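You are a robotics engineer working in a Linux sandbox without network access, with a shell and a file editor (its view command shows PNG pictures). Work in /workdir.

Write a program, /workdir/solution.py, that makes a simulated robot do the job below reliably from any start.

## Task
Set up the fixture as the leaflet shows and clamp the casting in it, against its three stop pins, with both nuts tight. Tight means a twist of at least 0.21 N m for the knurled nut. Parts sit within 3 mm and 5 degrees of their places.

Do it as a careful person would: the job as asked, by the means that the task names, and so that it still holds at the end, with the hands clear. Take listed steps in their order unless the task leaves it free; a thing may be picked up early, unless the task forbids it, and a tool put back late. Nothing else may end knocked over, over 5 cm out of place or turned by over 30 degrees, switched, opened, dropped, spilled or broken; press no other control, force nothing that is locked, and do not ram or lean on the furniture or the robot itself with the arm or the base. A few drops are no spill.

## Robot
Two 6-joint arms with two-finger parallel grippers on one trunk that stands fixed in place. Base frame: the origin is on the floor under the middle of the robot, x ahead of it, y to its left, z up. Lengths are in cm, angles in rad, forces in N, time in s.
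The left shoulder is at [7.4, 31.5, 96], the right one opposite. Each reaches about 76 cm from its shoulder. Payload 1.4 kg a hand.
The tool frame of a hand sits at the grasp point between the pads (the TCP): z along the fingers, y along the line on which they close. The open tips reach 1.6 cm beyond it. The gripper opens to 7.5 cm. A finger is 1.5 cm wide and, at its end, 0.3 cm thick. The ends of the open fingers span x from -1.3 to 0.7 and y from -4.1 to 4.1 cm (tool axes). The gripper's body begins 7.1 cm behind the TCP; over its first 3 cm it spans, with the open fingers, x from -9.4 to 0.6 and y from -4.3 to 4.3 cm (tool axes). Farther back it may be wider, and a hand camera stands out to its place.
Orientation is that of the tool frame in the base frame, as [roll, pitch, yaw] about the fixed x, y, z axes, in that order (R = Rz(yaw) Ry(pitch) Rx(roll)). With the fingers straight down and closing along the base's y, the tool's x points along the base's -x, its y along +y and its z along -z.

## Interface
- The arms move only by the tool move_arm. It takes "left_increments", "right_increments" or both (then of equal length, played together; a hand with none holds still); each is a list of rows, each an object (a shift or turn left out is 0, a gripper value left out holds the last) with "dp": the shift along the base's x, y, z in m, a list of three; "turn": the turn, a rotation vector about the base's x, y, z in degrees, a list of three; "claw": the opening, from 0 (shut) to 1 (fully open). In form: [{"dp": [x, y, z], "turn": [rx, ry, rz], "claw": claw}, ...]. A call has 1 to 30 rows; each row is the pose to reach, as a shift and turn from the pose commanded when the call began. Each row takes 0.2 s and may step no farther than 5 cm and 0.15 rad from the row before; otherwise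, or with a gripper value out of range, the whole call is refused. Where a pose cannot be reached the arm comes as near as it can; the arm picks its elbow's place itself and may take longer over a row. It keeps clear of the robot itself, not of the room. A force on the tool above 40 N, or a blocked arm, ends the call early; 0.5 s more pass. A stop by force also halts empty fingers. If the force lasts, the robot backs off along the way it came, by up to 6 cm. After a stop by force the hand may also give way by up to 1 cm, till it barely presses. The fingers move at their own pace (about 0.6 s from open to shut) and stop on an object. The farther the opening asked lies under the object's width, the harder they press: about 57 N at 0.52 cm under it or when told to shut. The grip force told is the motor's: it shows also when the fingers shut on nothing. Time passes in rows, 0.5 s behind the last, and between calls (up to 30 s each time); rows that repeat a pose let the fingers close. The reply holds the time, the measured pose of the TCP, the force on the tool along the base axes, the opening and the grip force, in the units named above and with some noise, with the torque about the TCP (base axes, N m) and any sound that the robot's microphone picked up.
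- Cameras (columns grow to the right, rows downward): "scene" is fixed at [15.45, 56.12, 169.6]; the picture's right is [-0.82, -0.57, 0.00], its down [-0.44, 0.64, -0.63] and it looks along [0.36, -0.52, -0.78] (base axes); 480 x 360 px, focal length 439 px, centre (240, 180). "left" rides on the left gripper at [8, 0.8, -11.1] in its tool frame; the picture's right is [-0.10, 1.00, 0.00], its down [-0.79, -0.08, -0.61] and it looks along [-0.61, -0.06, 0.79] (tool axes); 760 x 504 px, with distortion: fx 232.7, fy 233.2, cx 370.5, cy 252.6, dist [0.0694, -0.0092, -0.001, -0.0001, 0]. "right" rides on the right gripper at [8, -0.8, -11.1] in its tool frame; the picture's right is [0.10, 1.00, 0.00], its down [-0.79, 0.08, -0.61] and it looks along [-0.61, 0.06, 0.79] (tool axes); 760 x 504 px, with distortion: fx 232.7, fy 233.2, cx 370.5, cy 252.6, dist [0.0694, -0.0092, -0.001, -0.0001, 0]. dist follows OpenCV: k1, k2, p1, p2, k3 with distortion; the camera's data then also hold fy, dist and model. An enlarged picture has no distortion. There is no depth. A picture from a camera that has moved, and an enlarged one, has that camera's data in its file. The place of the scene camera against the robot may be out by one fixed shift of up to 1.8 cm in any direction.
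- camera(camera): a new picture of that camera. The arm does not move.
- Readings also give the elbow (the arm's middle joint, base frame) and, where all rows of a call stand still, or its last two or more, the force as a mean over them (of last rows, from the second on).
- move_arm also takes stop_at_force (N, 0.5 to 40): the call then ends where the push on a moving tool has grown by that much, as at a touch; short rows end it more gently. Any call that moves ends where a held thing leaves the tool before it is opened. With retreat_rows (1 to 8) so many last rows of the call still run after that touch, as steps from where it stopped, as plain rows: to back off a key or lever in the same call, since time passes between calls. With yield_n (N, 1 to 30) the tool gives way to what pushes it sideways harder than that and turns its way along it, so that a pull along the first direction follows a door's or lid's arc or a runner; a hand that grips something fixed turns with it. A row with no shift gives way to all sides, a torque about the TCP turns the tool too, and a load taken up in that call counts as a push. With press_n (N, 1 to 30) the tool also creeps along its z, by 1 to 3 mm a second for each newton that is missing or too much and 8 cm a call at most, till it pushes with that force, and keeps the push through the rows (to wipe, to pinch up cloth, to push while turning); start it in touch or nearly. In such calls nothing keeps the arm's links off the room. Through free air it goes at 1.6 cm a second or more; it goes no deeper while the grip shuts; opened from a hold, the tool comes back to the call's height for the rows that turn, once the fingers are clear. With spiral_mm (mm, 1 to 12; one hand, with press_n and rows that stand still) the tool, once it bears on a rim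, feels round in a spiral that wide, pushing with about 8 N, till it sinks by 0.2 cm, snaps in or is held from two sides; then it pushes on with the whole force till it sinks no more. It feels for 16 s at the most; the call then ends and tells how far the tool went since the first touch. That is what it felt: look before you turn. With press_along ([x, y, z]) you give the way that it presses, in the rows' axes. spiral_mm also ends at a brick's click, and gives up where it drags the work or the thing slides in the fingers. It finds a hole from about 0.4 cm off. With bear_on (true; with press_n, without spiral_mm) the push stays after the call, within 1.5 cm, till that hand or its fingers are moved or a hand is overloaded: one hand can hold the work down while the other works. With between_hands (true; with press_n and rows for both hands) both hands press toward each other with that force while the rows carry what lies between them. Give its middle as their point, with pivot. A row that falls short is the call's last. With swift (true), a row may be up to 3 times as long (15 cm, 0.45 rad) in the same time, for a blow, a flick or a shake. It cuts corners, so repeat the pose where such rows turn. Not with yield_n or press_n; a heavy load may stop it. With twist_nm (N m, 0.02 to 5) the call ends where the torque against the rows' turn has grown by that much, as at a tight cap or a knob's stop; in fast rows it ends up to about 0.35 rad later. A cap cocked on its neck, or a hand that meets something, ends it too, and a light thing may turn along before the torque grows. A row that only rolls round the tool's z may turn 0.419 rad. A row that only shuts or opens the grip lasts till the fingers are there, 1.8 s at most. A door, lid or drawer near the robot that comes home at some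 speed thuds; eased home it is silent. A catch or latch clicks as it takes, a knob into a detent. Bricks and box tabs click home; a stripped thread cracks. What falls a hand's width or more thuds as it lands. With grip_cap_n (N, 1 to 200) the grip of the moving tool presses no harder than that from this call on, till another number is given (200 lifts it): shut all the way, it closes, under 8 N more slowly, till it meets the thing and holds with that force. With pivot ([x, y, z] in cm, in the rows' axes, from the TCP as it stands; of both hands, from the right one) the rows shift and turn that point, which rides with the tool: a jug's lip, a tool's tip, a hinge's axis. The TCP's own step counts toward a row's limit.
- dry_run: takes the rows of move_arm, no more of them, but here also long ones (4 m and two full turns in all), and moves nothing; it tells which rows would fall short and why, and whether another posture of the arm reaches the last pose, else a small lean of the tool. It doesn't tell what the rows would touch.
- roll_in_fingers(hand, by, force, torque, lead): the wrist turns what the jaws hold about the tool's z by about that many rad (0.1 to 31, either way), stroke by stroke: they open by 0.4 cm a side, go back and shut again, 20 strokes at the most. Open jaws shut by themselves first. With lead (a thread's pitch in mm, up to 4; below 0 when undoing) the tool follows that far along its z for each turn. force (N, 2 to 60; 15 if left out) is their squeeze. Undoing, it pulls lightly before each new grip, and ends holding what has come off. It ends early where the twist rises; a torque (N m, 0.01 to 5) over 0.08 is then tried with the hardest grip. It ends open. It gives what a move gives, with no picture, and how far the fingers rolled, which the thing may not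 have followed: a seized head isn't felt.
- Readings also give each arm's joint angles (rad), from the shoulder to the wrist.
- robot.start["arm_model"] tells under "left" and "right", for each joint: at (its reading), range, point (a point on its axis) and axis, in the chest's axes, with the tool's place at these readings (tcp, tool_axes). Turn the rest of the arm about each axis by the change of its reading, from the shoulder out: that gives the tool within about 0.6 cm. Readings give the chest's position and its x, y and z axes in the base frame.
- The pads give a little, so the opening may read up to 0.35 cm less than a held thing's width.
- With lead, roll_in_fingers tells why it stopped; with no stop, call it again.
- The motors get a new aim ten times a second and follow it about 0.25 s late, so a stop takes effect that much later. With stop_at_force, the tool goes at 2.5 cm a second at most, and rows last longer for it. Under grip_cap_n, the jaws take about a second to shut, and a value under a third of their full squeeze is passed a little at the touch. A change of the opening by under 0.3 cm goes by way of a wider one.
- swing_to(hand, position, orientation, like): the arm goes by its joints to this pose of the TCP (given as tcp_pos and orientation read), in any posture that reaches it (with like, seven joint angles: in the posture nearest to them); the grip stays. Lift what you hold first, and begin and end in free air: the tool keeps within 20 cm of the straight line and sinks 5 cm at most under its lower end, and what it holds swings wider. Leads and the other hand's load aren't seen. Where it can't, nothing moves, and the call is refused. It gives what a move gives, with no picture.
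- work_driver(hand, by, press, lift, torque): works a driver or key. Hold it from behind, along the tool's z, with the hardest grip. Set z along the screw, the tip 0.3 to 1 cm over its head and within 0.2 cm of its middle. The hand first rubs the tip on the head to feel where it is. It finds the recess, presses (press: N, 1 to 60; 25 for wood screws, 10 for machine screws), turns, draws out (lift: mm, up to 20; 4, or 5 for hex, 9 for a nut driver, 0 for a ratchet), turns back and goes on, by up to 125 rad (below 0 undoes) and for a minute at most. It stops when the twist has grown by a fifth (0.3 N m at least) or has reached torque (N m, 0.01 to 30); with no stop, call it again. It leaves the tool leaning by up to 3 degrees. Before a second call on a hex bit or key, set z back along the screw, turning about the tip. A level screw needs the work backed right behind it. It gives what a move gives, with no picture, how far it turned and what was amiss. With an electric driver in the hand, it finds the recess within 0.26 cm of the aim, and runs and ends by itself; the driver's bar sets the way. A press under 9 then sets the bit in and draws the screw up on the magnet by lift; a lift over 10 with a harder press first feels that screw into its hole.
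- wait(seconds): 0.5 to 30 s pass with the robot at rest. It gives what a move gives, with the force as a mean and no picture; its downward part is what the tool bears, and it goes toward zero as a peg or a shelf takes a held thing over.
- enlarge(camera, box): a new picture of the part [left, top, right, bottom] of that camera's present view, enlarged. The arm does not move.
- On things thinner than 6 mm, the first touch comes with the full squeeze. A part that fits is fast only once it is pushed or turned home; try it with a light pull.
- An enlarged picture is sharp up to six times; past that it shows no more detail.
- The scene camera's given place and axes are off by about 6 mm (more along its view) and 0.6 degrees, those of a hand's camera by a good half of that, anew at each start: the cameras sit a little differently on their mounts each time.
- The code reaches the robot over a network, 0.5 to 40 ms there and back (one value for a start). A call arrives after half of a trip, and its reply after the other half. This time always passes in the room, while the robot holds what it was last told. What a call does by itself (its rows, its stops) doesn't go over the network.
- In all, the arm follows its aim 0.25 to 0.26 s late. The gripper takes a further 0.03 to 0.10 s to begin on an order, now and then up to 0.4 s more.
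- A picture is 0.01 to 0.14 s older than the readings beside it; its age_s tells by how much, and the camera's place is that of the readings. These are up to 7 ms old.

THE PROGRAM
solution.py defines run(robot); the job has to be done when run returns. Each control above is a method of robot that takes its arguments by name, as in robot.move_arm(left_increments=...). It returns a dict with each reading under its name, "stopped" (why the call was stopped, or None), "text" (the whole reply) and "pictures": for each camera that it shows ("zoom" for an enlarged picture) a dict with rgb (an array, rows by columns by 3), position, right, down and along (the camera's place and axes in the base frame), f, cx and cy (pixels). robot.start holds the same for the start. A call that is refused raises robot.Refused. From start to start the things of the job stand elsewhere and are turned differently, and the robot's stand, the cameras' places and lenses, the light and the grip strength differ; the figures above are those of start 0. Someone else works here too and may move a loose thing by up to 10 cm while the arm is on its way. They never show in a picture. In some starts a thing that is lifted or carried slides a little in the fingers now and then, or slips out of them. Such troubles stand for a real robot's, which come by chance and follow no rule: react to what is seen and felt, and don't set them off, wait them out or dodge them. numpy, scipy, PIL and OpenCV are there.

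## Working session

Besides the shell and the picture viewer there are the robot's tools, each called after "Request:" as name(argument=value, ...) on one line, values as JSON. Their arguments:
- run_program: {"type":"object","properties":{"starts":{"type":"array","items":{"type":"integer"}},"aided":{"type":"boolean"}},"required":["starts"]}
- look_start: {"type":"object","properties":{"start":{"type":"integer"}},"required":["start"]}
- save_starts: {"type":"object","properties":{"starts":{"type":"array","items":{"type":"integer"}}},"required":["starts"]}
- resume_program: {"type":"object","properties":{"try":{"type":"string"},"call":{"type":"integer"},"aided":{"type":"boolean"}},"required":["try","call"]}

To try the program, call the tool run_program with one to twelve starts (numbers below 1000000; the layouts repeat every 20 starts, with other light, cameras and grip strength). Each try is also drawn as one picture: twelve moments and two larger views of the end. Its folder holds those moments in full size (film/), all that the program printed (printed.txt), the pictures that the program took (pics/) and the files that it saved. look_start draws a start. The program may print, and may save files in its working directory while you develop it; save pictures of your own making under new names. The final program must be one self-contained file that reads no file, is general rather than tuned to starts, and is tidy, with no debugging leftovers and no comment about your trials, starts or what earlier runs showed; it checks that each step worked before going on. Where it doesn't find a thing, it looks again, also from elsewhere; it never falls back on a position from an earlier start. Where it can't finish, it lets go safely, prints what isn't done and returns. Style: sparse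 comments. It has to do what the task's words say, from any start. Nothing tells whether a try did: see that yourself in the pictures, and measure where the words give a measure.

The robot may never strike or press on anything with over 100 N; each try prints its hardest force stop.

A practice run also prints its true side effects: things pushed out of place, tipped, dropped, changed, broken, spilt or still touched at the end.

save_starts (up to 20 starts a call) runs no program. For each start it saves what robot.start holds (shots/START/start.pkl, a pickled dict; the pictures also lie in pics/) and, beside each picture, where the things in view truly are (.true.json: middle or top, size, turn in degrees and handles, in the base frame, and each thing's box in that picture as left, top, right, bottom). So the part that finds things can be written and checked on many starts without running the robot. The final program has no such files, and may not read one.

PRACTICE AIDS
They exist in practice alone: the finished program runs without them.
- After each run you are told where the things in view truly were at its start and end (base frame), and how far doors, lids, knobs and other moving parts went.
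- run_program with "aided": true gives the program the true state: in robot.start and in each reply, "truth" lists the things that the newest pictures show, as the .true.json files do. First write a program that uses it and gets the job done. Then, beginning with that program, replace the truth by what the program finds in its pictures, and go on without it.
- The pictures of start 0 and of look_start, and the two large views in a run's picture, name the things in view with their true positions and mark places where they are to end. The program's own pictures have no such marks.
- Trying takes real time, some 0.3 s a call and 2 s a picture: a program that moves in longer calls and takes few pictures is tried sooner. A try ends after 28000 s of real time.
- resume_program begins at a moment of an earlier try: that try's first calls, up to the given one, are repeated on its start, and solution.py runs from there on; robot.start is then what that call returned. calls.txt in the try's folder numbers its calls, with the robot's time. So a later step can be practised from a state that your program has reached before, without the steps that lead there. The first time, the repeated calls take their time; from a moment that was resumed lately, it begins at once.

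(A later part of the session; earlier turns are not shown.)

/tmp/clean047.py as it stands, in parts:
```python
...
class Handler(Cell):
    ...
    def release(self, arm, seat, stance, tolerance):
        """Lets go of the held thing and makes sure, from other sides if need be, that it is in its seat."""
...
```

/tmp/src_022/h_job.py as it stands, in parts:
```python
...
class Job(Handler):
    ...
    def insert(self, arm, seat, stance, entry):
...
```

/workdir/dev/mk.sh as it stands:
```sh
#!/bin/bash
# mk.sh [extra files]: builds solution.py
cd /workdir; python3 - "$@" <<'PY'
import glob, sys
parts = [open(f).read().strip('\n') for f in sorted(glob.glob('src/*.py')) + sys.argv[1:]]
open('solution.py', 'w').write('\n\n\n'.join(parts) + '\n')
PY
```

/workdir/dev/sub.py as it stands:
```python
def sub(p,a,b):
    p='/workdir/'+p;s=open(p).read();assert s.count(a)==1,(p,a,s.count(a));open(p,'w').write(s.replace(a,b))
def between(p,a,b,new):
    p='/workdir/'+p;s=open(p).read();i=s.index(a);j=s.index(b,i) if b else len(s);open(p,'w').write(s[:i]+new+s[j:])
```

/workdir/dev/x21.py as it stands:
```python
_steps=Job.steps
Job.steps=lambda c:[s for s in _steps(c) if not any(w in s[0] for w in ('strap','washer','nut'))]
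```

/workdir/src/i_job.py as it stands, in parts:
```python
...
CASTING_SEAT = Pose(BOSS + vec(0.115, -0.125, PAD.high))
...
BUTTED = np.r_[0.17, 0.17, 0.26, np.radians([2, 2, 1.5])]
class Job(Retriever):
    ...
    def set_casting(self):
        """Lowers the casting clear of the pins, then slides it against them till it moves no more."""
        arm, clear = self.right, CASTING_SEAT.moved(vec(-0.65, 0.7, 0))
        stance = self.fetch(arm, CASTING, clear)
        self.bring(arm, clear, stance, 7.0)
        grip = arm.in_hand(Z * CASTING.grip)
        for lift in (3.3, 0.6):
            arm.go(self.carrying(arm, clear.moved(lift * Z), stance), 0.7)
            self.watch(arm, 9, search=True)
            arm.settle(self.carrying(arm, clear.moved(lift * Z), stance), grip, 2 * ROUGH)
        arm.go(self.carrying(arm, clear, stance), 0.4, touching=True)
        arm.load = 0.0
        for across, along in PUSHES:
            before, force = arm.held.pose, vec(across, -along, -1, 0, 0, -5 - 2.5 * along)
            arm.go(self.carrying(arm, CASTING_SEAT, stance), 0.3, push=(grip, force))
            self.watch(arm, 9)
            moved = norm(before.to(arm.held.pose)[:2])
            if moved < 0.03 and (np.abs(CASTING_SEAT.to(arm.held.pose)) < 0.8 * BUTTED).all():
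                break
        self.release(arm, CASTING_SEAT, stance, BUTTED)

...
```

Request:
run_program(starts=[111,116])

```text
start 111: the program ran to its end; ended at 403 s after 299 calls; force stops 0; side effects: none; picture: runs/048_start111/film.png
truly, at the start (base frame, cm): rest pad middle [53.3, 31.7, 76.0], turned -90.0 degrees; rest pad middle [53.3, 22.7, 76.0], turned -90.0 degrees; rest pad middle [58.7, 27.2, 76.0], turned -90.0 degrees; stop pin middle [58.7, 31.7, 77.3], turned -90.0 degrees; stop pin middle [58.8, 18.3, 77.3], turned -90.0 degrees; stop pin middle [53.3, 18.3, 77.3], turned -90.0 degrees; heel post middle [53.3, 27.2, 77.1], turned -90.0 degrees; heel post middle [58.7, 22.8, 77.1], turned -90.0 degrees; master casting middle [49.6, -23.1, 76.3], turned -90.0 degrees; strap clamp middle [55.8, -36.8, 76.2], turned -94.0 degrees; thick washer middle [53.4, 39.5, 76.1], turned -90.0 degrees; strap clamp middle [56.8, -43.6, 76.2], turned -81.0 degrees; thick washer middle [58.6, 39.5, 76.1], turned -90.0 degrees; knurled nut middle [40.4, 18.0, 74.9], turned -92.0 degrees; knurled nut middle [44.6, 22.9, 74.9], turned -99.0 degrees
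truly, at the end (base frame, cm): rest pad middle [52.0, -6.0, 76.0], turned -130.0 degrees; rest pad middle [55.9, 3.5, 76.0], turned -79.0 degrees; rest pad middle [48.1, 3.5, 76.0], turned -104.0 degrees; stop pin middle [50.0, -9.4, 77.3], turned -137.0 degrees; stop pin middle [57.9, 7.2, 77.3], turned -81.0 degrees; stop pin middle [57.8, -5.5, 77.3], turned -124.0 degrees; heel post middle [61.8, 3.5, 77.1], turned -97.0 degrees; heel post middle [42.2, 3.5, 77.1], turned -102.0 degrees; master casting middle [52.2, -0.2, 79.7], turned -90.0 degrees; strap clamp middle [55.8, -36.8, 76.2], turned -94.0 degrees; thick washer middle [53.4, 39.5, 76.1], turned -90.0 degrees; strap clamp middle [56.8, -43.6, 76.2], turned -81.0 degrees; thick washer middle [58.6, 39.5, 76.1], turned -90.0 degrees; knurled nut middle [40.4, 18.0, 74.9], turned -92.0 degrees; knurled nut middle [44.6, 22.9, 74.9], turned -99.0 degrees
The casting is clamped against its stop pins, and both nuts are tight.

start 116: the program ran to its end; ended at 474 s after 363 calls; force stops 0; side effects: none; picture: runs/048_start116/film.png
truly, at the start (base frame, cm): rest pad middle [53.3, 31.7, 76.0], turned -90.0 degrees; rest pad middle [53.3, 22.7, 76.0], turned -90.0 degrees; rest pad middle [58.7, 27.2, 76.0], turned -90.0 degrees; stop pin middle [58.7, 31.7, 77.3], turned -90.0 degrees; stop pin middle [58.8, 18.3, 77.3], turned -90.0 degrees; stop pin middle [53.3, 18.3, 77.3], turned -90.0 degrees; heel post middle [53.3, 27.2, 77.1], turned -90.0 degrees; heel post middle [58.7, 22.8, 77.1], turned -90.0 degrees; master casting middle [45.0, -24.3, 76.3], turned -84.0 degrees; strap clamp middle [55.2, -37.1, 76.2], turned -92.0 degrees; thick washer middle [53.4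, 39.5, 76.1], turned -90.0 degrees; strap clamp middle [55.3, -44.0, 76.2], turned -95.0 degrees; thick washer middle [58.6, 39.5, 76.1], turned -90.0 degrees; knurled nut middle [41.7, 28.1, 74.9], turned -106.0 degrees; knurled nut middle [42.1, 17.5, 74.9], turned -112.0 degrees
truly, at the end (base frame, cm): rest pad middle [52.0, -6.0, 76.0], turned -130.0 degrees; rest pad middle [55.9, 3.5, 76.0], turned -79.0 degrees; rest pad middle [48.1, 3.5, 76.0], turned -104.0 degrees; stop pin middle [50.0, -9.4, 77.3], turned -138.0 degrees; stop pin middle [57.9, 7.2, 77.3], turned -121.0 degrees; stop pin middle [57.9, -5.5, 77.3], turned -124.0 degrees; heel post middle [61.8, 3.5, 77.1], turned -97.0 degrees; heel post middle [42.2, 3.5, 77.1], turned -102.0 degrees; master casting middle [52.2, -0.2, 79.7], turned -90.0 degrees; strap clamp middle [55.2, -37.1, 76.2], turned -92.0 degrees; thick washer middle [53.4, 39.5, 76.1], turned -90.0 degrees; strap clamp middle [55.3, -44.0, 76.2], turned -95.0 degrees; thick washer middle [58.6, 39.5, 76.1], turned -90.0 degrees; knurled nut middle [41.7, 28.1, 74.9], turned -106.0 degrees; knurled nut middle [42.1, 17.5, 74.9], turned -112.0 degrees
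The casting is clamped against its stop pins, and both nuts are tight.
```

```bash
cd /workdir; for r in 048_start111 048_start116; do grep -B19 "INSPECT casting" runs/$r/dbg.txt | cut -c1-150; echo ======; done; grep -E "STEP|WITHDRAW|STOPPED|TEXT" runs/048_start116/dbg.txt; sed -n 1,45p src/d_parts.py
```

```text
279   go [ 0.22  0.05 -0.20  0.22 -0.43 -0.11] F [-0.30  0.00 -4.70]
280   go [-0.06  0.27  0.05  0.54 -0.13  0.84] F [-6.70  1.40  0.20]
281  reg r True 0.30/103 0.81/287 [-0.14  0.22  0.12  0.41  0.12  0.14]
281  held True 0.90* [-0.02  0.00  0.02 -0.17 -0.42 -0.07] at [ 0.05 -5.14  1.44] 0.17 -0.57
282   go [-0.11  0.19 -0.05  0.18  0.18  0.61] F [-12.10   3.20  -1.20]
283  reg r True 0.28/90 0.81/273 [-0.14  0.11 -0.00  0.15  0.18  0.20]
283  held True 0.90* [-0.00  0.00  0.01 -0.10 -0.18  0.00] at [ 0.10 -5.16  1.43] 0.2 -0.38
284   go [-0.05  0.11 -0.06 -0.06  0.22  0.34] F [-11.70   4.10  -0.60]
285  reg r True 0.78/252 [-0.04  0.02 -0.01  0.01  0.04  0.02]
285  held True 0.90* [-0.00  0.00 -0.00 -0.01 -0.03 -0.00] at [ 0.14 -5.17  1.43] 0.22 -0.31
286   go [-0.07  0.15 -0.03  0.02  0.27  0.28] F [-10.10   6.70   1.10]
287  reg r True 0.76/248 [-0.03  0.04  0.00  0.05  0.04  0.05]
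287  held True 0.90* [-0.00  0.00  0.00 -0.06  0.00 -0.02] at [ 0.17 -5.18  1.41] 0.24 -0.19
288   go [-0.15  0.28 -0.04  0.23  0.40  0.30] F [-14.10   6.70   0.60]
289  reg r True 0.26/85 0.79/262 [-0.07  0.17  0.01  0.32  0.11  0.14]
289  held True 0.89* [ 0.01  0.00 -0.00 -0.14  0.28 -0.05] at [ 0.19 -5.19  1.42] 0.2 -0.06
291   grip 6.3 6.3 0.0 [ 0.06 -0.11  0.01 -0.37 -0.19 -0.03]
292   go [ 0.22  0.03  0.55  0.32 -0.59 -0.06] F [-0.60 -0.10 -2.80]
293  reg r False 0.38/160 0.40/170 0.40/170 0.40/176 0.40/176 [ 0.00  0.00  0.00  0.00  0.00  0.00]
293 INSPECT casting 0.58* 0.25 0.23 [-0.30  0.27  0.09  1.79  1.06  1.54]
294   travel r [-0.08 -0.23  0.28 -0.35  0.46 -0.16] elb 0.93 fr [-0.03  0.13 -0.15 -0.33  0.02  0.01] [ 0.16  0.71  0.60  0.69  0.46  0.28]
295  reg r False 0.31/164 0.38/199 0.38/199 0.44/228 0.44/228 [ 0.00  0.00  0.00  0.00  0.00  0.00]
295 INSPECT casting 0.32 0.32 0.26 None
296   travel r [-0.06 -0.12  0.18  0.04  0.19  0.04] elb 0.91 fr [-0.06  0.08 -0.17 -0.26 -0.02 -0.02] [ 0.18  0.68  0.61  0.74  0.48  0.30]
297  reg r True 0.78/591 [ 0.47 -0.56 -0.09 -1.05 -0.89 -0.76]
297 INSPECT casting 0.82 0.84* 0.39 [ 0.03 -0.05  0.01  0.22 -0.23 -0.09]
======
343   go [-0.07  0.11 -0.15  0.05  0.13  0.20] F [-1.10 -0.20 -4.70]
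344   go [ 0.01  0.41  0.12  0.56  0.19  0.64] F [-6.30  2.40  1.90]
345  reg r True 0.28/104 0.75/286 [-0.05  0.33  0.15  0.66  0.03  0.20]
345  held True 0.89* [-0.01  0.01  0.01 -0.21 -0.10 -0.06] at [ 0.07 -5.15  1.40] 0.37 -0.32
346   go [-0.08  0.19 -0.03  0.07  0.28  0.31] F [-12.20   2.30  -0.10]
347  reg r True 0.46/157 0.78/274 [-0.09  0.10  0.01  0.18  0.16  0.14]
347  held True 0.89* [-0.01  0.00  0.00 -0.09 -0.21 -0.02] at [ 0.13 -5.15  1.41] 0.38 -0.13
348   go [-0.10  0.14 -0.06 -0.17  0.35  0.13] F [-13.30   2.20   0.00]
349  reg r True 0.45/148 0.76/256 [-0.06  0.06 -0.04 -0.01  0.05  0.18]
349  held True 0.89* [ 0.00 -0.00 -0.00 -0.06  0.00 -0.02] at [ 0.18 -5.15  1.41] 0.36 0.09
350   go [-0.13  0.20 -0.01 -0.04  0.28  0.18] F [-15.00   4.00   0.60]
351  reg r True 0.43/146 0.75/263 [-0.06  0.10  0.02  0.08  0.04  0.26]
351  held True 0.88* [-0.00  0.01  0.00 -0.13 -0.07 -0.06] at [ 0.21 -5.16  1.40] 0.39 0.18
352   go [-0.13  0.29  0.02  0.18  0.35 -0.10] F [-12.70   8.20   1.00]
353  reg r True 0.28/98 0.75/271 [-0.04  0.17  0.04  0.37  0.05  0.02]
353  held True 0.88* [-0.00  0.00  0.00 -0.13 -0.03 -0.07] at [ 0.22 -5.18  1.39] 0.45 0.23
355   grip 6.3 6.31 0.0 [-0.04  0.09  0.01  0.08  0.02  0.10]
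356   go [ 0.12  0.06  0.78  0.39 -0.48 -0.09] F [-0.80 -0.30 -1.20]
357  reg r False 0.28/119 0.38/159 0.38/159 0.43/185 0.43/185 [ 0.00  0.00  0.00  0.00  0.00  0.00]
357 INSPECT casting 0.55* 0.46 0.21 [-0.24  0.17  0.19  1.61  0.37  0.91]
358   travel r [ 0.07  0.02  0.68  0.11 -0.23  0.30] elb 0.91 fr [-0.13  0.36 -0.33 -0.07  0.01 -0.06] [ 0.20  1.00  0.23  0.39  0.36  0.29]
359  reg r False 0.20/98 0.33/170 0.33/170 0.40/202 0.40/202 [ 0.00  0.00  0.00  0.00  0.00  0.00]
359 INSPECT casting 0.52* 0.19 0.25 [-0.36  0.18  0.22  1.41  0.43  0.98]
360   travel r [-0.03  0.00 -0.19 -0.14 -0.01  0.08] elb 0.88 fr [-0.12  0.36 -0.27 -0.12  0.03 -0.08] [ 0.19  1.00  0.23  0.36  0.35  0.29]
361  reg r True 0.70/558 [ 0.35 -0.70 -0.14 -0.89 -0.35 -0.86]
361 INSPECT casting 0.76 0.77* 0.37 [ 0.05 -0.04  0.03  0.16 -0.28  0.05]
======
000 STEP finding the parts on the right 0.0 0.05
011 STEP finding the parts on the left 16.2 20.35
022 STEP rest pad 1 37.8 46.43
064 STEP rest pad 2 83.5 112.27
131 STEP rest pad 3 158.6 216.11
164 STEP stop pin 1 203.4 272.81
193 STEP stop pin 2 240.8 328.49
223 STEP stop pin 3 280.7 388.83
257 STEP heel post 1 325.8 455.66
289 STEP heel post 2 369.8 519.75
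322 STEP casting 415.7 582.25
361 WITHDRAW None 465.5 667.63
# ---------------------------------------------------------------- the fixture and its parts

BENCH = -2.0
BENCH_TOP = Body([box((-18, -56, BENCH - 9), (26, 56, BENCH))], Pose())  # the part of it that is within reach
HOLES = {'rest pad': [(3.9, 3.5), (0.0, -6.0), (-3.9, 3.5)],
         'stop pin': [(5.785, -5.5), (5.785, 7.2), (-2.0, -9.28)],
         'heel post': [(9.8, 3.5), (-9.8, 3.5)]}
RINGS = np.array([(x, y, 0) for holes in HOLES.values() for x, y in holes])
PAINT = {'rest pad': (230, 190, 60), 'stop pin': (235, 235, 235), 'heel post': (200, 50, 50)}
RING = (0.935, 1.26)
LABEL = rectangle(-10.8, -9.2, -8.0, -1.0)
STUDS = [(6.9, 3.5), (-6.9, 3.5)]
STUD_TOP = 6.35
STUD_RIM = 6.2
THREAD_START = STUD_TOP - 0.8
SPIGOT = 1.4
TRAY_RIM = 2.25
PLATE = Body([Prism(rectangle(-11.93, 11.93, -12.44, 12.44), BENCH, 0, marks=[
    LABEL[::-1], *(circle(x, y, radius)[::way] for x, y, _ in RINGS for radius, way in zip(RING, (1, -1)))])], Pose())
STUD = [Lathe([(0, 0), (0.39, 0), (0.39, STUD_TOP - 0.15), (0.245, STUD_TOP), (0, STUD_TOP)])]
BOLT = [Lathe([(0, 0), (0.66, 0), (0.66, 0.86), (0, 0.86)])]
BOLTS = list(itertools.product((-10.47, 10.47), (-10.97, 10.97)))


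def rectified(view, middle, steps):
    return sample(view.rgb, view.project(middle + grid(steps, steps)))


def spot_rings(view, plate):
    """The painted rings found near where the plate's pose puts them, and their pixels."""
    radii = np.hypot(*np.meshgrid(*[np.arange(-9, 10) / 6] * 2))
    pattern = np.exp(-((radii - np.mean(RING)) / 0.25) ** 2).astype(np.float32)
    rings, pixels = [], []
    for ring in RINGS:
        flat = rectified(view, plate(ring), np.arange(-20, 21) / 6).max(2).astype(np.float32)
        _, score, _, peak = cv2.minMaxLoc(cv2.matchTemplate(flat, pattern, cv2.TM_CCOEFF_NORMED))
        if score > 0.55:
            rings.append(ring)
            pixels.append(view.project(plate(ring) + vec(peak[0] - 11, peak[1] - 11, 0) / 6))
    return np.array(rings), np.array(pixels)


def spot_plate(view, middle, half, yaws):
    """The plate's likeliest pose near a point, from the picture rectified to the plate's height."""
    def detail(image):
```

```bash
cd /workdir; awk '$1>=64 && $1<=131' runs/048_start116/dbg.txt | grep -v " reg l True" | cut -c1-130
```

```text
064 INSPECT rest pad 0.80* 0.49 0.29 [-0.02 -0.01 -0.01  0.05 -0.00 -0.00]
064 STEP rest pad 2 83.5 112.27
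066   travel l [-0.08  0.11 -0.35 -0.07  0.90 -0.10] elb 2.03 fr [-0.25  0.07 -0.19  0.01 -0.03 -0.06] [ 0.23  0.77  0.53  0.45  0
069 PLAN rest pad [ 1.23 31.75 -0.00] [ 0.00 -6.00  0.00] h2 t29 o3.8 m0.80 h-38 t29 o3.8 m0.77 0.57
070   travel l [-0.04 -0.15  0.15 -0.05 -0.09  0.05] elb 1.7 fr [-0.25 -0.06 -0.17  0.02 -0.03 -0.06] [ 0.23  0.70  0.54  0.45  0.
071  again rest pad True 0.74* 0.37 0.18 [ 0.02  0.33 -0.30  0.34 -0.89 -0.00]
073   nudge [-0.07 -0.19 -0.66] -> [-0.09 -0.05 -0.16] [ 0.30 -0.20 -0.00]
074   nudge [-0.09 -0.05 -0.16] -> [-0.08 -0.06 -0.15] [ 0.30 -0.20  0.10]
075   nudge [-0.08 -0.06 -0.15] -> [ 0.01  0.00 -0.01] [ 0.50 -0.50  0.10]
076   grip 0 1.66 58.9 [ 0.00 -0.03  0.01 -0.10 -0.01 -0.05]
077   go [ 0.11 -0.05  0.23  0.02 -0.30 -0.07] F [-1.20 -1.20 -1.60]
078   travel l [-0.08  0.15 -0.28  0.62  0.30 -0.18] elb 0.77 fr [-0.25  0.15 -0.11  0.07 -0.04 -0.14] [ 0.23  0.78  0.56  0.43  0
079  held True 0.75 0.60 0.74 0.84* 0.77 [-0.14 -0.02  0.07  0.18  3.58 -0.09] at [ 0.09 -6.22  2.48] 3.12 -39.52
080   go [ 0.11 -0.13  0.36 -0.54 -0.54 -0.19] F [ 1.70 -0.80 -0.80]
081  held True 0.73* [ 0.05  0.02 -0.04 -0.26  0.25  0.15] at [-0.25 -5.76  0.04] 1.11 -39.55
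082   nudge [ 0.25 -0.24  0.26] -> [ 0.16 -0.12  0.24] [-0.50 -0.50 -0.20]
083   nudge [ 0.16 -0.12  0.24] -> [ 0.16 -0.11  0.24] [-0.50 -0.50 -0.20]
084   nudge [ 0.16 -0.11  0.24] -> [ 0.09 -0.07  0.22] [-0.40 -0.30 -0.20]
085   nudge [ 0.09 -0.07  0.22] -> [ 0.08 -0.06  0.19] [-0.40 -0.30 -0.20]
086   nudge [ 0.08 -0.06  0.19] -> [ 0.08 -0.05  0.12] [-0.40 -0.30 -0.20]
087   nudge [ 0.08 -0.05  0.12] -> [ 0.08 -0.06  0.12] [-0.40 -0.30 -0.20]
088   nudge [ 0.08 -0.06  0.12] -> [ 0.08 -0.06  0.11] [-0.40 -0.30 -0.20]
089   nudge [ 0.08 -0.06  0.11] -> [ 0.08 -0.06  0.11] [-0.40 -0.30 -0.20]
090  held True 0.69* [ 0.02  0.00 -0.02 -0.06 -0.01  0.03] at [-0.08 -5.88  0.19] 0.53 -39.39
091   nudge [ 0.08 -0.12  0.11] -> [-0.01  0.03  0.07] [-0.20 -0.00 -0.00]
092   go [-0.09 -0.11 -0.02 -0.13 -0.22 -0.16] F [-0.30 -0.50  1.10]
092   lift 1.22 [ 0.08  0.12]
093   go [-0.10 -0.09 -0.19 -0.10 -0.14 -0.16] F [ 2.30 -2.20  1.70]
093   lift 1.26 [ 0.09  0.10]
094   lift 1.18 [ 0.12  0.07]
096  held True 0.69* [ 0.03 -0.00 -0.07  0.02 -0.45 -0.01] at [ 0.21 -5.89 -0.06] 0.47 -39.52
096   lift 1.34 [ 0.21  0.11]
097   go [-0.11 -0.25 -0.06 -0.21 -0.06 -0.22] F [ 7.80 -5.60 -2.00]
098  held True 0.79* [ 0.02  0.00 -0.03  0.16 -0.09 -0.10] at [ 0.06 -5.68  0.42] 0.23 -39.43
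099   nudge [-0.05 -0.33 -0.13] -> [ 0.09 -0.13  0.07] [ 0.40 -0.50  0.00]
100   nudge [ 0.09 -0.13  0.07] -> [ 0.05 -0.08  0.11] [ 0.60 -0.50 -0.10]
101   nudge [ 0.05 -0.08  0.11] -> [ 0.07 -0.16  0.01] [ 0.40 -0.60 -0.20]
102   nudge [ 0.07 -0.16  0.01] -> [ 0.02 -0.07 -0.02] [ 0.50 -0.50  0.20]
103  held True 0.74* [ 0.02 -0.00 -0.03 -0.12 -0.12  0.08] at [ 0.03 -5.93  0.38] 0.57 -39.77
104   nudge [-0.01 -0.08 -0.09] -> [ 0.06 -0.06 -0.04] [ 0.60 -0.40  0.20]
105   nudge [ 0.06 -0.06 -0.04] -> [-0.16  0.09 -0.37] [ 0.90 -0.00 -0.10]
106   nudge [-0.16  0.09 -0.37] -> [ 0.13 -0.11  0.43] [ 0.30 -1.00 -0.10]
107   nudge [ 0.13 -0.11  0.43] -> [ 0.10 -0.18  0.32] [ 0.20 -1.00 -0.10]
108   nudge [ 0.10 -0.18  0.32] -> [ 0.17 -0.15  0.26] [ 0.30 -1.20  0.30]
109   nudge [ 0.17 -0.15  0.26] -> [-0.04 -0.00  0.09] [ 0.60 -0.70  0.20]
110   go [-0.33 -0.05 -0.17  0.61  0.26 -0.31] F [ 4.90 -2.70  1.60]
110   lift 1.38 [ 0.35  0.01]
111   go [-0.31 -0.05 -0.10  0.45  0.31 -0.22] F [-1.30  1.30  2.20]
111   lift 1.33 [ 0.33  0.03]
112   lift 1.29 [ 0.36 -0.03]
114  held True 0.75* [ 0.00  0.00 -0.01 -0.01 -0.03  0.01] at [ 0.38 -6.01 -0.00] 0.65 -39.49
114   lift 1.4 [ 0.38 -0.01]
115   go [-0.09 -0.30  0.01 -0.15 -0.12 -0.31] F [ 4.20 -3.40 -2.10]
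116  held True 0.78* [ 0.01 -0.01 -0.01 -0.17 -0.07  0.11] at [-0.03 -5.65  0.43] 0.27 -39.4
117   nudge [-0.03 -0.30 -0.09] -> [-0.05 -0.03  0.07] [ 0.40 -0.10 -0.10]
118  held True 0.71* [-0.00  0.00  0.00 -0.00  0.05  0.01] at [ 0.06 -5.94  0.35] 0.42 -39.61
119   nudge [-0.11 -0.02 -0.01] -> [ 0.14 -0.16  0.04] [ 0.10 -0.50 -0.00]
120   nudge [ 0.14 -0.16  0.04] -> [-0.19  0.07 -0.17] [ 0.80  0.10 -0.50]
121   nudge [-0.19  0.07 -0.17] -> [ 0.05 -0.04 -0.05] [ 0.60 -0.50 -0.10]
122   go [-0.21 -0.08 -0.15  0.07  0.16 -0.24] F [-0.20  0.10  0.00]
122   lift 1.35 [ 0.22  0.07]
123   go [-0.02 -0.05 -0.08  0.08 -0.13 -0.06] F [ 5.60 -4.00  0.30]
123   lift 1.29 [ 0.02  0.05]
124   lift 0.8 [-0.03  0.00]
125   go [-0.04 -0.02  0.19  0.16 -0.11 -0.03] F [-1.40  2.10  3.60]
125   lift -0.09 [ 0.03  0.01]
125   lift -0.09 [ 0.03  0.01]
127  held False 0.40 0.19 0.27 [ 0.00  0.00  0.00  0.00  0.00  0.00] at [-0.04 -5.98 -1.27] 0.36 -39.64
127   lift 0.13 [-0.04  0.02]
129   grip 3.8 3.86 0.0 [ 0.01 -0.01  0.00 -0.03 -0.03 -0.00]
130   go [-0.25 -0.08 -0.11  0.38  0.40 -0.17] F [ 0.10 -0.30 -1.90]
131 INSPECT rest pad 0.76 0.76* 0.21 [-0.02  0.03  0.00  0.15  0.57 -0.00]
131 STEP rest pad 3 158.6 216.11
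```

```bash
cd /workdir; python3 - <<'E'
import sys;sys.path.insert(0,'dev')
from sub import sub
sub('src/i_job.py','''        arm.load = 0.0
        for across''','''        arm.load, unbent = 0.0, (arm.base, arm.errors.copy(), arm.spread.copy())
        for across''')
sub('src/i_job.py','moved < 0.03','moved < 0.045')
sub('src/i_job.py','''        self.release(arm, CASTING_SEAT, stance, BUTTED)''','''        arm.base, arm.errors, arm.spread = unbent  # the arm bends as it pushes, and springs back
        self.release(arm, CASTING_SEAT, stance, BUTTED)''')
E
sed -n 34,58p src/i_job.py; dev/mk.sh dev/h.py dev/x21.py; python3 -c "import solution"
```

```text
    def set_casting(self):
        """Lowers the casting clear of the pins, then slides it against them till it moves no more."""
        arm, clear = self.right, CASTING_SEAT.moved(vec(-0.65, 0.7, 0))
        stance = self.fetch(arm, CASTING, clear)
        self.bring(arm, clear, stance, 7.0)
        grip = arm.in_hand(Z * CASTING.grip)
        for lift in (3.3, 0.6):
            arm.go(self.carrying(arm, clear.moved(lift * Z), stance), 0.7)
            self.watch(arm, 9, search=True)
            arm.settle(self.carrying(arm, clear.moved(lift * Z), stance), grip, 2 * ROUGH)
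        arm.go(self.carrying(arm, clear, stance), 0.4, touching=True)
        arm.load, unbent = 0.0, (arm.base, arm.errors.copy(), arm.spread.copy())
        for across, along in PUSHES:
            before, force = arm.held.pose, vec(across, -along, -1, 0, 0, -5 - 2.5 * along)
            arm.go(self.carrying(arm, CASTING_SEAT, stance), 0.3, push=(grip, force))
            self.watch(arm, 9)
            moved = norm(before.to(arm.held.pose)[:2])
            if moved < 0.045 and (np.abs(CASTING_SEAT.to(arm.held.pose)) < 0.8 * BUTTED).all():
                break
        arm.base, arm.errors, arm.spread = unbent  # the arm bends as it pushes, and springs back
        self.release(arm, CASTING_SEAT, stance, BUTTED)

    def set_strap(self, x, y):
        """The right hand lays the strap on the bench, where the left one can take it the right way round."""
        flip = 0 if x > 0 else 180
```

Request:
run_program(starts=[111,109])

```text
start 111: the program ran to its end; ended at 432 s after 327 calls; force stops 0; side effects: none; picture: runs/049_start111/film.png
truly, at the start (base frame, cm): rest pad middle [53.3, 31.7, 76.0], turned -90.0 degrees; rest pad middle [53.3, 22.7, 76.0], turned -90.0 degrees; rest pad middle [58.7, 27.2, 76.0], turned -90.0 degrees; stop pin middle [58.7, 31.7, 77.3], turned -90.0 degrees; stop pin middle [58.8, 18.3, 77.3], turned -90.0 degrees; stop pin middle [53.3, 18.3, 77.3], turned -90.0 degrees; heel post middle [53.3, 27.2, 77.1], turned -90.0 degrees; heel post middle [58.7, 22.8, 77.1], turned -90.0 degrees; master casting middle [49.6, -23.1, 76.3], turned -90.0 degrees; strap clamp middle [55.8, -36.8, 76.2], turned -94.0 degrees; thick washer middle [53.4, 39.5, 76.1], turned -90.0 degrees; strap clamp middle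 [56.8, -43.6, 76.2], turned -81.0 degrees; thick washer middle [58.6, 39.5, 76.1], turned -90.0 degrees; knurled nut middle [40.4, 18.0, 74.9], turned -92.0 degrees; knurled nut middle [44.6, 22.9, 74.9], turned -99.0 degrees
truly, at the end (base frame, cm): rest pad middle [52.0, -6.0, 76.0], turned -130.0 degrees; rest pad middle [55.9, 3.5, 76.0], turned -79.0 degrees; rest pad middle [48.1, 3.5, 76.0], turned -103.0 degrees; stop pin middle [50.0, -9.4, 77.3], turned -140.0 degrees; stop pin middle [57.9, 7.2, 77.3], turned -85.0 degrees; stop pin middle [57.9, -5.5, 77.3], turned -125.0 degrees; heel post middle [61.8, 3.5, 77.1], turned -96.0 degrees; heel post middle [42.2, 3.5, 77.1], turned -101.0 degrees; master casting middle [52.2, -0.2, 79.7], turned -90.0 degrees; strap clamp middle [55.8, -36.8, 76.2], turned -94.0 degrees; thick washer middle [53.4, 39.5, 76.1], turned -90.0 degrees; strap clamp middle [56.8, -43.6, 76.2], turned -81.0 degrees; thick washer middle [58.6, 39.5, 76.1], turned -90.0 degrees; knurled nut middle [40.4, 18.0, 74.9], turned -92.0 degrees; knurled nut middle [44.6, 22.9, 74.9], turned -99.0 degrees
The casting is clamped against its stop pins, and both nuts are tight.

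start 109: the program ran to its end; ended at 437 s after 311 calls; force stops 0; side effects: none; picture: runs/049_start109/film.png
truly, at the start (base frame, cm): rest pad middle [53.3, 31.7, 76.0], turned -90.0 degrees; rest pad middle [53.3, 22.7, 76.0], turned -90.0 degrees; rest pad middle [58.7, 27.2, 76.0], turned -90.0 degrees; stop pin middle [58.7, 31.7, 77.3], turned -90.0 degrees; stop pin middle [58.8, 18.3, 77.3], turned -90.0 degrees; stop pin middle [53.3, 18.3, 77.3], turned -90.0 degrees; heel post middle [53.3, 27.2, 77.1], turned -90.0 degrees; heel post middle [58.7, 22.8, 77.1], turned -90.0 degrees; master casting middle [56.7, -23.3, 76.3], turned -95.0 degrees; strap clamp middle [56.8, -39.7, 76.2], turned -90.0 degrees; thick washer middle [50.6, 39.9, 74.9], turned -89.0 degrees; strap clamp middle [56.0, -43.5, 76.2], turned -90.0 degrees; thick washer middle [56.5, 39.8, 75.1], turned -94.0 degrees; knurled nut middle [43.2, 31.5, 74.9], turned -101.0 degrees; knurled nut middle [44.9, 19.9, 74.9], turned -95.0 degrees
truly, at the end (base frame, cm): rest pad middle [52.0, -6.0, 76.0], turned -129.0 degrees; rest pad middle [55.9, 3.5, 76.0], turned -78.0 degrees; rest pad middle [48.1, 3.5, 76.0], turned -103.0 degrees; stop pin middle [50.0, -9.4, 77.3], turned -137.0 degrees; stop pin middle [57.9, 7.2, 77.3], turned -121.0 degrees; stop pin middle [57.8, -5.5, 77.3], turned -128.0 degrees; heel post middle [61.8, 3.5, 77.1], turned -96.0 degrees; heel post middle [42.2, 3.5, 77.1], turned -101.0 degrees; master casting middle [52.2, -0.2, 79.7], turned -90.0 degrees; strap clamp middle [56.8, -39.7, 76.2], turned -90.0 degrees; thick washer middle [50.6, 39.9, 74.9], turned -89.0 degrees; strap clamp middle [56.0, -43.5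, 76.2], turned -90.0 degrees; thick washer middle [56.5, 39.8, 75.1], turned -94.0 degrees; knurled nut middle [43.2, 31.5, 74.9], turned -101.0 degrees; knurled nut middle [44.9, 19.9, 74.9], turned -95.0 degrees
stop pin 1: the stop pin has slipped in the fingers.
The casting is clamped against its stop pins, and both nuts are tight.
```

```bash
cd /workdir; for r in 049_start111 049_start109; do grep -B14 "INSPECT casting" runs/$r/dbg.txt | cut -c1-150; echo ======; done; grep -E "STEP|WITHDRAW|STOPPED|TEXT|HUNT|EXAMINE|MOVE" runs/049_start109/dbg.txt | cut -c1-200; dev/mk.sh; python3 -c "import solution"; awk 'length>120' solution.py; cp solution.py dev/clean050.py; diff dev/clean047.py solution.py; grep -c "dbg\|pickle" solution.py
```

```text
315  reg r True 0.24/82 0.83/293 [-0.14  0.25  0.11  0.39  0.09  0.16]
315  held True 0.91* [-0.02  0.00  0.01 -0.10 -0.36 -0.03] at [ 0.06 -5.14  1.42] 0.27 -0.62
316   go [-0.08  0.16 -0.03  0.23  0.17  0.61] F [-13.30   0.80  -0.20]
317  reg r True 0.52/169 0.80/271 [-0.10  0.10  0.03  0.13  0.11  0.12]
317  held True 0.90* [-0.01  0.01  0.01 -0.14 -0.19  0.00] at [ 0.11 -5.14  1.43] 0.25 -0.44
318   go [-0.10  0.06 -0.07 -0.11  0.23  0.38] F [-13.70   2.80  -1.70]
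319  reg r True 0.78/253 [-0.06 -0.00 -0.02 -0.07  0.10  0.05]
319  held True 0.90* [-0.00  0.00  0.00 -0.10 -0.05 -0.04] at [ 0.17 -5.14  1.43] 0.21 -0.26
320   go [-0.17  0.14 -0.07  0.13  0.21  0.29] F [-13.90   3.50  -1.30]
321  reg r True 0.49/156 0.79/259 [-0.09  0.07 -0.01  0.07  0.14  0.15]
321  held True 0.90* [-0.00  0.01  0.00 -0.10 -0.18 -0.03] at [ 0.21 -5.15  1.44] 0.25 -0.08
323   grip 6.3 6.29 0.0 [ 0.06  0.03  0.02  0.05 -0.08  0.00]
324   go [ 0.03  0.00  0.32  0.10 -0.16 -0.04] F [-0.50 -0.90 -1.60]
325  reg r True 0.80/353 [-0.05  0.18  0.04  0.17 -0.06  0.18]
325 INSPECT casting 0.83* 0.82 0.28 [ 0.08 -0.05  0.00  0.31 -0.26  0.14]
======
299  reg r True 0.33/105 0.76/259 [-0.14  0.26  0.14  0.44  0.17  0.13]
299  held True 0.90* [-0.01  0.01 -0.01 -0.17 -0.45 -0.01] at [ 0.03 -5.15  1.40] 0.31 -0.65
300   go [-0.09  0.19 -0.05  0.16  0.17  0.67] F [-12.00   2.50  -0.30]
301  reg r True 0.53/160 0.78/246 [-0.12  0.11 -0.02  0.14  0.22  0.18]
301  held True 0.89* [-0.01  0.01  0.01 -0.22 -0.28 -0.03] at [ 0.09 -5.15  1.40] 0.29 -0.4
302   go [-0.06  0.06 -0.04  0.02  0.02  0.19] F [-12.50   2.10  -0.60]
303  reg r True 0.77/243 [-0.02 -0.01 -0.01 -0.02  0.05 -0.05]
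303  held True 0.89* [-0.01  0.01  0.00 -0.16 -0.28 -0.03] at [ 0.15 -5.15  1.41] 0.28 -0.16
304   go [-0.15  0.17 -0.02  0.04  0.32  0.30] F [-14.40   3.10  -1.00]
305  reg r True 0.51/155 0.76/236 [-0.09  0.08  0.00  0.12  0.14  0.11]
305  held True 0.89* [ 0.00  0.00  0.00 -0.12  0.00 -0.10] at [ 0.19 -5.16  1.40] 0.25 -0.06
307   grip 6.3 6.29 0.1 [ 0.16 -0.01  0.27 -0.16 -0.29 -0.09]
308   go [ 0.26 -0.04  0.48  0.49 -0.95 -0.20] F [-2.70 -0.80 -1.40]
309  reg r True 0.82/328 [ 0.00  0.12  0.03  0.17 -0.09  0.02]
309 INSPECT casting 0.82* 0.82 0.32 [ 0.06 -0.04 -0.01  0.31 -0.25  0.06]
======
000 STEP finding the parts on the right 0.0 0.04
011 STEP finding the parts on the left 17.5 21.28
022 STEP rest pad 1 38.5 44.54
048 STEP rest pad 2 67.6 86.34
081 STEP rest pad 3 109.3 135.39
115 STEP stop pin 1 154.7 190.44
126 WITHDRAW the stop pin has slipped in the fingers 173.4 210.41
129 HUNT stop pin
142 EXAMINE stop pin [-13.75 -34.25  -1.40] False 
146 EXAMINE stop pin [  1.28  18.24   1.29] True stop pin [ 1.34 18.22 -0.16] lean3 yaw0
169 STEP stop pin 2 238.0 291.88
197 STEP stop pin 3 276.1 342.35
224 STEP heel post 1 313.6 397.61
251 STEP heel post 2 351.5 454.08
277 STEP casting 388.4 511.3
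309 WITHDRAW None 428.7 584.96
2000a2001
> PUSHES = [(4, 4), (8, 6), (10, 6), (12, 8), (12, 12)]  # N
2025c2026
<         """Lowers the casting clear of the pins, then slides it against them."""
---
>         """Lowers the casting clear of the pins, then slides it against them till it moves no more."""
2035,2037c2036,2038
<         arm.load = 0.0
<         for number, push in enumerate((4, 8, 10, 12)):
<             force = vec(push, -push, -1, 0, 0, -5 - 2.5 * push)
---
>         arm.load, unbent = 0.0, (arm.base, arm.errors.copy(), arm.spread.copy())
>         for across, along in PUSHES:
>             before, force = arm.held.pose, vec(across, -along, -1, 0, 0, -5 - 2.5 * along)
2040c2041,2042
<             if number and (np.abs(CASTING_SEAT.to(arm.held.pose)) < 0.7 * BUTTED).all():
---
>             moved = norm(before.to(arm.held.pose)[:2])
>             if moved < 0.045 and (np.abs(CASTING_SEAT.to(arm.held.pose)) < 0.8 * BUTTED).all():
2041a2044
>         arm.base, arm.errors, arm.spread = unbent  # the arm bends as it pushes, and springs back
0
```

Request:
run_program(starts=[117,118,119,120,123,130])

```text
start 117: the program ran to its end; ended at 1241 s after 698 calls; force stops 0; side effects: none; picture: runs/050_start117/film.png
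truly, at the start (base frame, cm): rest pad middle [53.3, 31.7, 76.0], turned -90.0 degrees; rest pad middle [53.3, 22.7, 76.0], turned -90.0 degrees; rest pad middle [58.7, 27.2, 76.0], turned -90.0 degrees; stop pin middle [58.7, 31.7, 77.3], turned -90.0 degrees; stop pin middle [58.8, 18.3, 77.3], turned -90.0 degrees; stop pin middle [53.3, 18.3, 77.3], turned -90.0 degrees; heel post middle [53.3, 27.2, 77.1], turned -90.0 degrees; heel post middle [58.7, 22.8, 77.1], turned -90.0 degrees; master casting middle [52.3, -24.4, 76.3], turned -77.0 degrees; strap clamp middle [56.0, -37.5, 76.2], turned -90.0 degrees; thick washer middle [53.4, 39.5, 76.1], turned -90.0 degrees; strap clamp middle [56.4, -43.2, 76.2], turned -98.0 degrees; thick washer middle [58.6, 39.4, 76.1], turned -89.0 degrees; knurled nut middle [43.5, 30.8, 74.9], turned -115.0 degrees; knurled nut middle [40.7, 17.9, 74.9], turned -124.0 degrees
truly, at the end (base frame, cm): rest pad middle [52.0, -6.0, 76.0], turned -129.0 degrees; rest pad middle [55.9, 3.5, 76.0], turned -79.0 degrees; rest pad middle [48.1, 3.5, 76.0], turned -103.0 degrees; stop pin middle [50.0, -9.3, 77.3], turned -129.0 degrees; stop pin middle [57.9, 7.2, 77.3], turned -123.0 degrees; stop pin middle [57.8, -5.5, 77.3], turned -124.0 degrees; heel post middle [61.8, 3.5, 77.1], turned -95.0 degrees; heel post middle [42.2, 3.5, 77.1], turned -101.0 degrees; master casting middle [52.1, -0.1, 79.7], turned -90.0 degrees; strap clamp middle [59.0, 3.5, 79.6], turned -90.0 degrees; thick washer middle [58.9, 3.4, 80.5], turned -133.0 degrees; strap clamp middle [45.1, 3.5, 79.6], turned 90.0 degrees; thick washer middle [45.1, 3.6, 80.5], turned -178.0 degrees; knurled nut middle [45.1, 3.5, 81.7], turned 170.0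 degrees; knurled nut middle [58.9, 3.5, 81.7], turned 176.0 degrees
The casting is clamped against its stop pins, and both nuts are tight.

start 118: the program ran to its end; ended at 1214 s after 694 calls; force stops 0; side effects: none; picture: runs/050_start118/film.png
truly, at the start (base frame, cm): rest pad middle [53.3, 31.7, 76.0], turned -90.0 degrees; rest pad middle [53.3, 22.7, 76.0], turned -90.0 degrees; rest pad middle [58.7, 27.2, 76.0], turned -90.0 degrees; stop pin middle [58.7, 31.7, 77.3], turned -90.0 degrees; stop pin middle [58.8, 18.3, 77.3], turned -90.0 degrees; stop pin middle [53.3, 18.3, 77.3], turned -90.0 degrees; heel post middle [53.3, 27.2, 77.1], turned -90.0 degrees; heel post middle [58.7, 22.8, 77.1], turned -90.0 degrees; master casting middle [51.4, -23.4, 76.3], turned -89.0 degrees; strap clamp middle [55.5, -37.3, 76.2], turned -93.0 degrees; thick washer middle [53.4, 39.5, 76.1], turned -90.0 degrees; strap clamp middle [56.7, -43.9, 76.2], turned -91.0 degrees; thick washer middle [58.6, 39.5, 76.1], turned -90.0 degrees; knurled nut middle [37.6, 15.8, 74.9], turned -88.0 degrees; knurled nut middle [45.2, 22.6, 74.9], turned -108.0 degrees
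truly, at the end (base frame, cm): rest pad middle [52.0, -6.0, 76.0], turned -131.0 degrees; rest pad middle [55.9, 3.5, 76.0], turned -79.0 degrees; rest pad middle [48.1, 3.5, 76.0], turned -104.0 degrees; stop pin middle [50.0, -9.3, 77.3], turned -146.0 degrees; stop pin middle [57.9, 7.2, 77.3], turned -81.0 degrees; stop pin middle [57.8, -5.5, 77.3], turned -124.0 degrees; heel post middle [61.8, 3.5, 77.1], turned -98.0 degrees; heel post middle [42.2, 3.5, 77.1], turned -88.0 degrees; master casting middle [52.1, -0.2, 79.7], turned -90.0 degrees; strap clamp middle [58.9, 3.5, 79.6], turned -90.0 degrees; thick washer middle [58.9, 3.5, 80.5], turned -129.0 degrees; strap clamp middle [45.0, 3.6, 79.6], turned 90.0 degrees; thick washer middle [45.1, 3.5, 80.5], turned 180.0 degrees; knurled nut middle [58.9, 3.5, 81.7], turned -139.0 degrees; knurled nut middle [45.1, 3.5, 81.7], turned -179.0 degrees
The casting is clamped against its stop pins, and both nuts are tight.

start 119: the program ran to its end; ended at 1213 s after 695 calls; force stops 0; side effects: none; picture: runs/050_start119/film.png
truly, at the start (base frame, cm): rest pad middle [53.3, 31.7, 76.0], turned -90.0 degrees; rest pad middle [53.3, 22.7, 76.0], turned -90.0 degrees; rest pad middle [58.7, 27.2, 76.0], turned -90.0 degrees; stop pin middle [58.7, 31.7, 77.3], turned -90.0 degrees; stop pin middle [58.8, 18.3, 77.3], turned -90.0 degrees; stop pin middle [53.3, 18.3, 77.3], turned -90.0 degrees; heel post middle [53.3, 27.2, 77.1], turned -90.0 degrees; heel post middle [58.7, 22.8, 77.1], turned -90.0 degrees; master casting middle [59.4, -24.0, 76.3], turned -102.0 degrees; strap clamp middle [55.8, -39.7, 76.2], turned -90.0 degrees; thick washer middle [53.4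, 39.5, 76.1], turned -90.0 degrees; strap clamp middle [56.0, -43.5, 76.2], turned -90.0 degrees; thick washer middle [58.6, 39.5, 76.1], turned -90.0 degrees; knurled nut middle [40.2, 26.2, 74.9], turned -99.0 degrees; knurled nut middle [45.4, 17.4, 74.9], turned -103.0 degrees
truly, at the end (base frame, cm): rest pad middle [52.0, -6.0, 76.0], turned -129.0 degrees; rest pad middle [55.9, 3.5, 76.0], turned -79.0 degrees; rest pad middle [48.1, 3.5, 76.0], turned -104.0 degrees; stop pin middle [50.0, -9.3, 77.3], turned -141.0 degrees; stop pin middle [57.8, 7.2, 77.3], turned -83.0 degrees; stop pin middle [57.8, -5.5, 77.3], turned -127.0 degrees; heel post middle [61.8, 3.5, 77.1], turned -98.0 degrees; heel post middle [42.2, 3.5, 77.1], turned -84.0 degrees; master casting middle [52.1, -0.1, 79.7], turned -90.0 degrees; strap clamp middle [59.0, 3.5, 79.6], turned -90.0 degrees; thick washer middle [58.9, 3.5, 80.5], turned -128.0 degrees; strap clamp middle [45.0, 3.5, 79.6], turned 90.0 degrees; thick washer middle [45.1, 3.6, 80.5], turned 180.0 degrees; knurled nut middle [58.9, 3.5, 81.7], turned -170.0 degrees; knurled nut middle [45.1, 3.5, 81.7], turned -165.0 degrees
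The casting is clamped against its stop pins, and both nuts are tight.

start 120: the program ran to its end; ended at 1285 s after 715 calls; force stops 0; side effects: none; picture: runs/050_start120/film.png
truly, at the start (base frame, cm): rest pad middle [53.3, 31.7, 76.0], turned -90.0 degrees; rest pad middle [53.3, 22.7, 76.0], turned -90.0 degrees; rest pad middle [58.7, 27.2, 76.0], turned -90.0 degrees; stop pin middle [58.7, 31.7, 77.3], turned -90.0 degrees; stop pin middle [58.8, 18.3, 77.3], turned -90.0 degrees; stop pin middle [53.3, 18.3, 77.3], turned -90.0 degrees; heel post middle [53.3, 27.2, 77.1], turned -90.0 degrees; heel post middle [58.7, 22.8, 77.1], turned -90.0 degrees; master casting middle [46.4, -25.6, 76.3], turned -85.0 degrees; strap clamp middle [56.1, -38.3, 76.2], turned -96.0 degrees; thick washer middle [53.4, 39.5, 76.1], turned -90.0 degrees; strap clamp middle [55.5, -43.6, 76.2], turned -93.0 degrees; thick washer middle [58.6, 39.5, 76.1], turned -90.0 degrees; knurled nut middle [44.8, 31.2, 74.9], turned -106.0 degrees; knurled nut middle [40.6, 16.6, 74.9], turned -86.0 degrees
truly, at the end (base frame, cm): rest pad middle [52.0, -6.0, 76.0], turned -130.0 degrees; rest pad middle [55.9, 3.5, 76.0], turned -79.0 degrees; rest pad middle [48.1, 3.5, 76.0], turned -103.0 degrees; stop pin middle [50.0, -9.3, 77.3], turned -136.0 degrees; stop pin middle [57.9, 7.2, 77.3], turned -124.0 degrees; stop pin middle [57.8, -5.5, 77.3], turned -124.0 degrees; heel post middle [61.8, 3.5, 77.1], turned -95.0 degrees; heel post middle [42.2, 3.5, 77.1], turned -101.0 degrees; master casting middle [52.1, -0.1, 79.7], turned -90.0 degrees; strap clamp middle [59.0, 3.5, 79.6], turned -90.0 degrees; thick washer middle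 [58.9, 3.5, 80.5], turned -128.0 degrees; strap clamp middle [45.1, 3.6, 79.6], turned 90.0 degrees; thick washer middle [45.1, 3.6, 80.5], turned -179.0 degrees; knurled nut middle [45.1, 3.5, 81.7], turned 174.0 degrees; knurled nut middle [58.9, 3.5, 81.7], turned -150.0 degrees
The casting is clamped against its stop pins, and both nuts are tight.

start 123: the program ran to its end; ended at 1207 s after 668 calls; force stops 0; side effects: none; picture: runs/050_start123/film.png
truly, at the start (base frame, cm): rest pad middle [53.3, 31.7, 76.0], turned -90.0 degrees; rest pad middle [53.3, 22.7, 76.0], turned -90.0 degrees; rest pad middle [58.7, 27.2, 76.0], turned -90.0 degrees; stop pin middle [58.7, 31.7, 77.3], turned -90.0 degrees; stop pin middle [58.8, 18.3, 77.3], turned -90.0 degrees; stop pin middle [53.3, 18.3, 77.3], turned -90.0 degrees; heel post middle [53.3, 27.2, 77.1], turned -90.0 degrees; heel post middle [58.7, 22.8, 77.1], turned -90.0 degrees; master casting middle [57.8, -24.9, 76.3], turned -92.0 degrees; strap clamp middle [56.6, -37.0, 76.2], turned -88.0 degrees; thick washer middle [53.4, 39.5, 76.1], turned -90.0 degrees; strap clamp middle [55.3, -43.9, 76.2], turned -90.0 degrees; thick washer middle [58.6, 39.5, 76.1], turned -90.0 degrees; knurled nut middle [40.5, 23.7, 74.9], turned -82.0 degrees; knurled nut middle [47.2, 21.6, 74.9], turned -97.0 degrees
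truly, at the end (base frame, cm): rest pad middle [52.0, -6.0, 76.0], turned -129.0 degrees; rest pad middle [55.9, 3.5, 76.0], turned -79.0 degrees; rest pad middle [48.1, 3.5, 76.0], turned -103.0 degrees; stop pin middle [50.0, -9.4, 77.3], turned -146.0 degrees; stop pin middle [57.9, 7.2, 77.3], turned -124.0 degrees; stop pin middle [57.8, -5.5, 77.3], turned -124.0 degrees; heel post middle [61.8, 3.5, 77.1], turned -96.0 degrees; heel post middle [42.2, 3.5, 77.1], turned -102.0 degrees; master casting middle [52.1, -0.2, 79.7], turned -90.0 degrees; strap clamp middle [59.0, 3.4, 79.6], turned -90.0 degrees; thick washer middle [58.9, 3.4, 80.5], turned -128.0 degrees; strap clamp middle [45.0, 3.5, 79.6], turned 90.0 degrees; thick washer middle [45.1, 3.6, 80.5], turned -180.0 degrees; knurled nut middle [58.9, 3.5, 81.7], turned -152.0 degrees; knurled nut middle [45.1, 3.5, 81.7], turned -165.0 degrees
The casting is clamped against its stop pins, and both nuts are tight.

start 130: the program ran to its end; ended at 1217 s after 652 calls; force stops 0; side effects: none; picture: runs/050_start130/film.png
truly, at the start (base frame, cm): rest pad middle [53.3, 31.7, 76.0], turned -90.0 degrees; rest pad middle [53.3, 22.7, 76.0], turned -90.0 degrees; rest pad middle [58.7, 27.2, 76.0], turned -90.0 degrees; stop pin middle [58.7, 31.7, 77.3], turned -90.0 degrees; stop pin middle [58.8, 18.3, 77.3], turned -90.0 degrees; stop pin middle [53.3, 18.3, 77.3], turned -90.0 degrees; heel post middle [53.3, 27.2, 77.1], turned -90.0 degrees; heel post middle [58.7, 22.8, 77.1], turned -90.0 degrees; master casting middle [50.6, -24.4, 76.3], turned -100.0 degrees; strap clamp middle [55.4, -36.5, 76.2], turned -89.0 degrees; thick washer middle [53.4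, 39.5, 76.1], turned -90.0 degrees; strap clamp middle [56.4, -44.1, 76.2], turned -90.0 degrees; thick washer middle [58.6, 39.5, 76.1], turned -90.0 degrees; knurled nut middle [44.5, 29.7, 74.9], turned -67.0 degrees; knurled nut middle [42.2, 23.3, 74.9], turned -109.0 degrees
truly, at the end (base frame, cm): rest pad middle [52.0, -6.0, 76.0], turned -130.0 degrees; rest pad middle [55.9, 3.5, 76.0], turned -79.0 degrees; rest pad middle [48.1, 3.5, 76.0], turned -103.0 degrees; stop pin middle [50.0, -9.3, 77.3], turned -129.0 degrees; stop pin middle [57.9, 7.2, 77.3], turned -79.0 degrees; stop pin middle [57.8, -5.5, 77.3], turned -124.0 degrees; heel post middle [61.8, 3.5, 77.1], turned -97.0 degrees; heel post middle [42.2, 3.5, 77.1], turned -101.0 degrees; master casting middle [52.1, -0.1, 79.7], turned -90.0 degrees; strap clamp middle [58.9, 3.5, 79.6], turned -90.0 degrees; thick washer middle [58.9, 3.5, 80.5], turned -128.0 degrees; strap clamp middle [45.1, 3.6, 79.6], turned 90.0 degrees; thick washer middle [45.1, 3.6, 80.5], turned -179.0 degrees; knurled nut middle [45.1, 3.5, 81.7], turned -147.0 degrees; knurled nut middle [58.9, 3.5, 81.7], turned 178.0 degrees
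The casting is clamped against its stop pins, and both nuts are tight.
```

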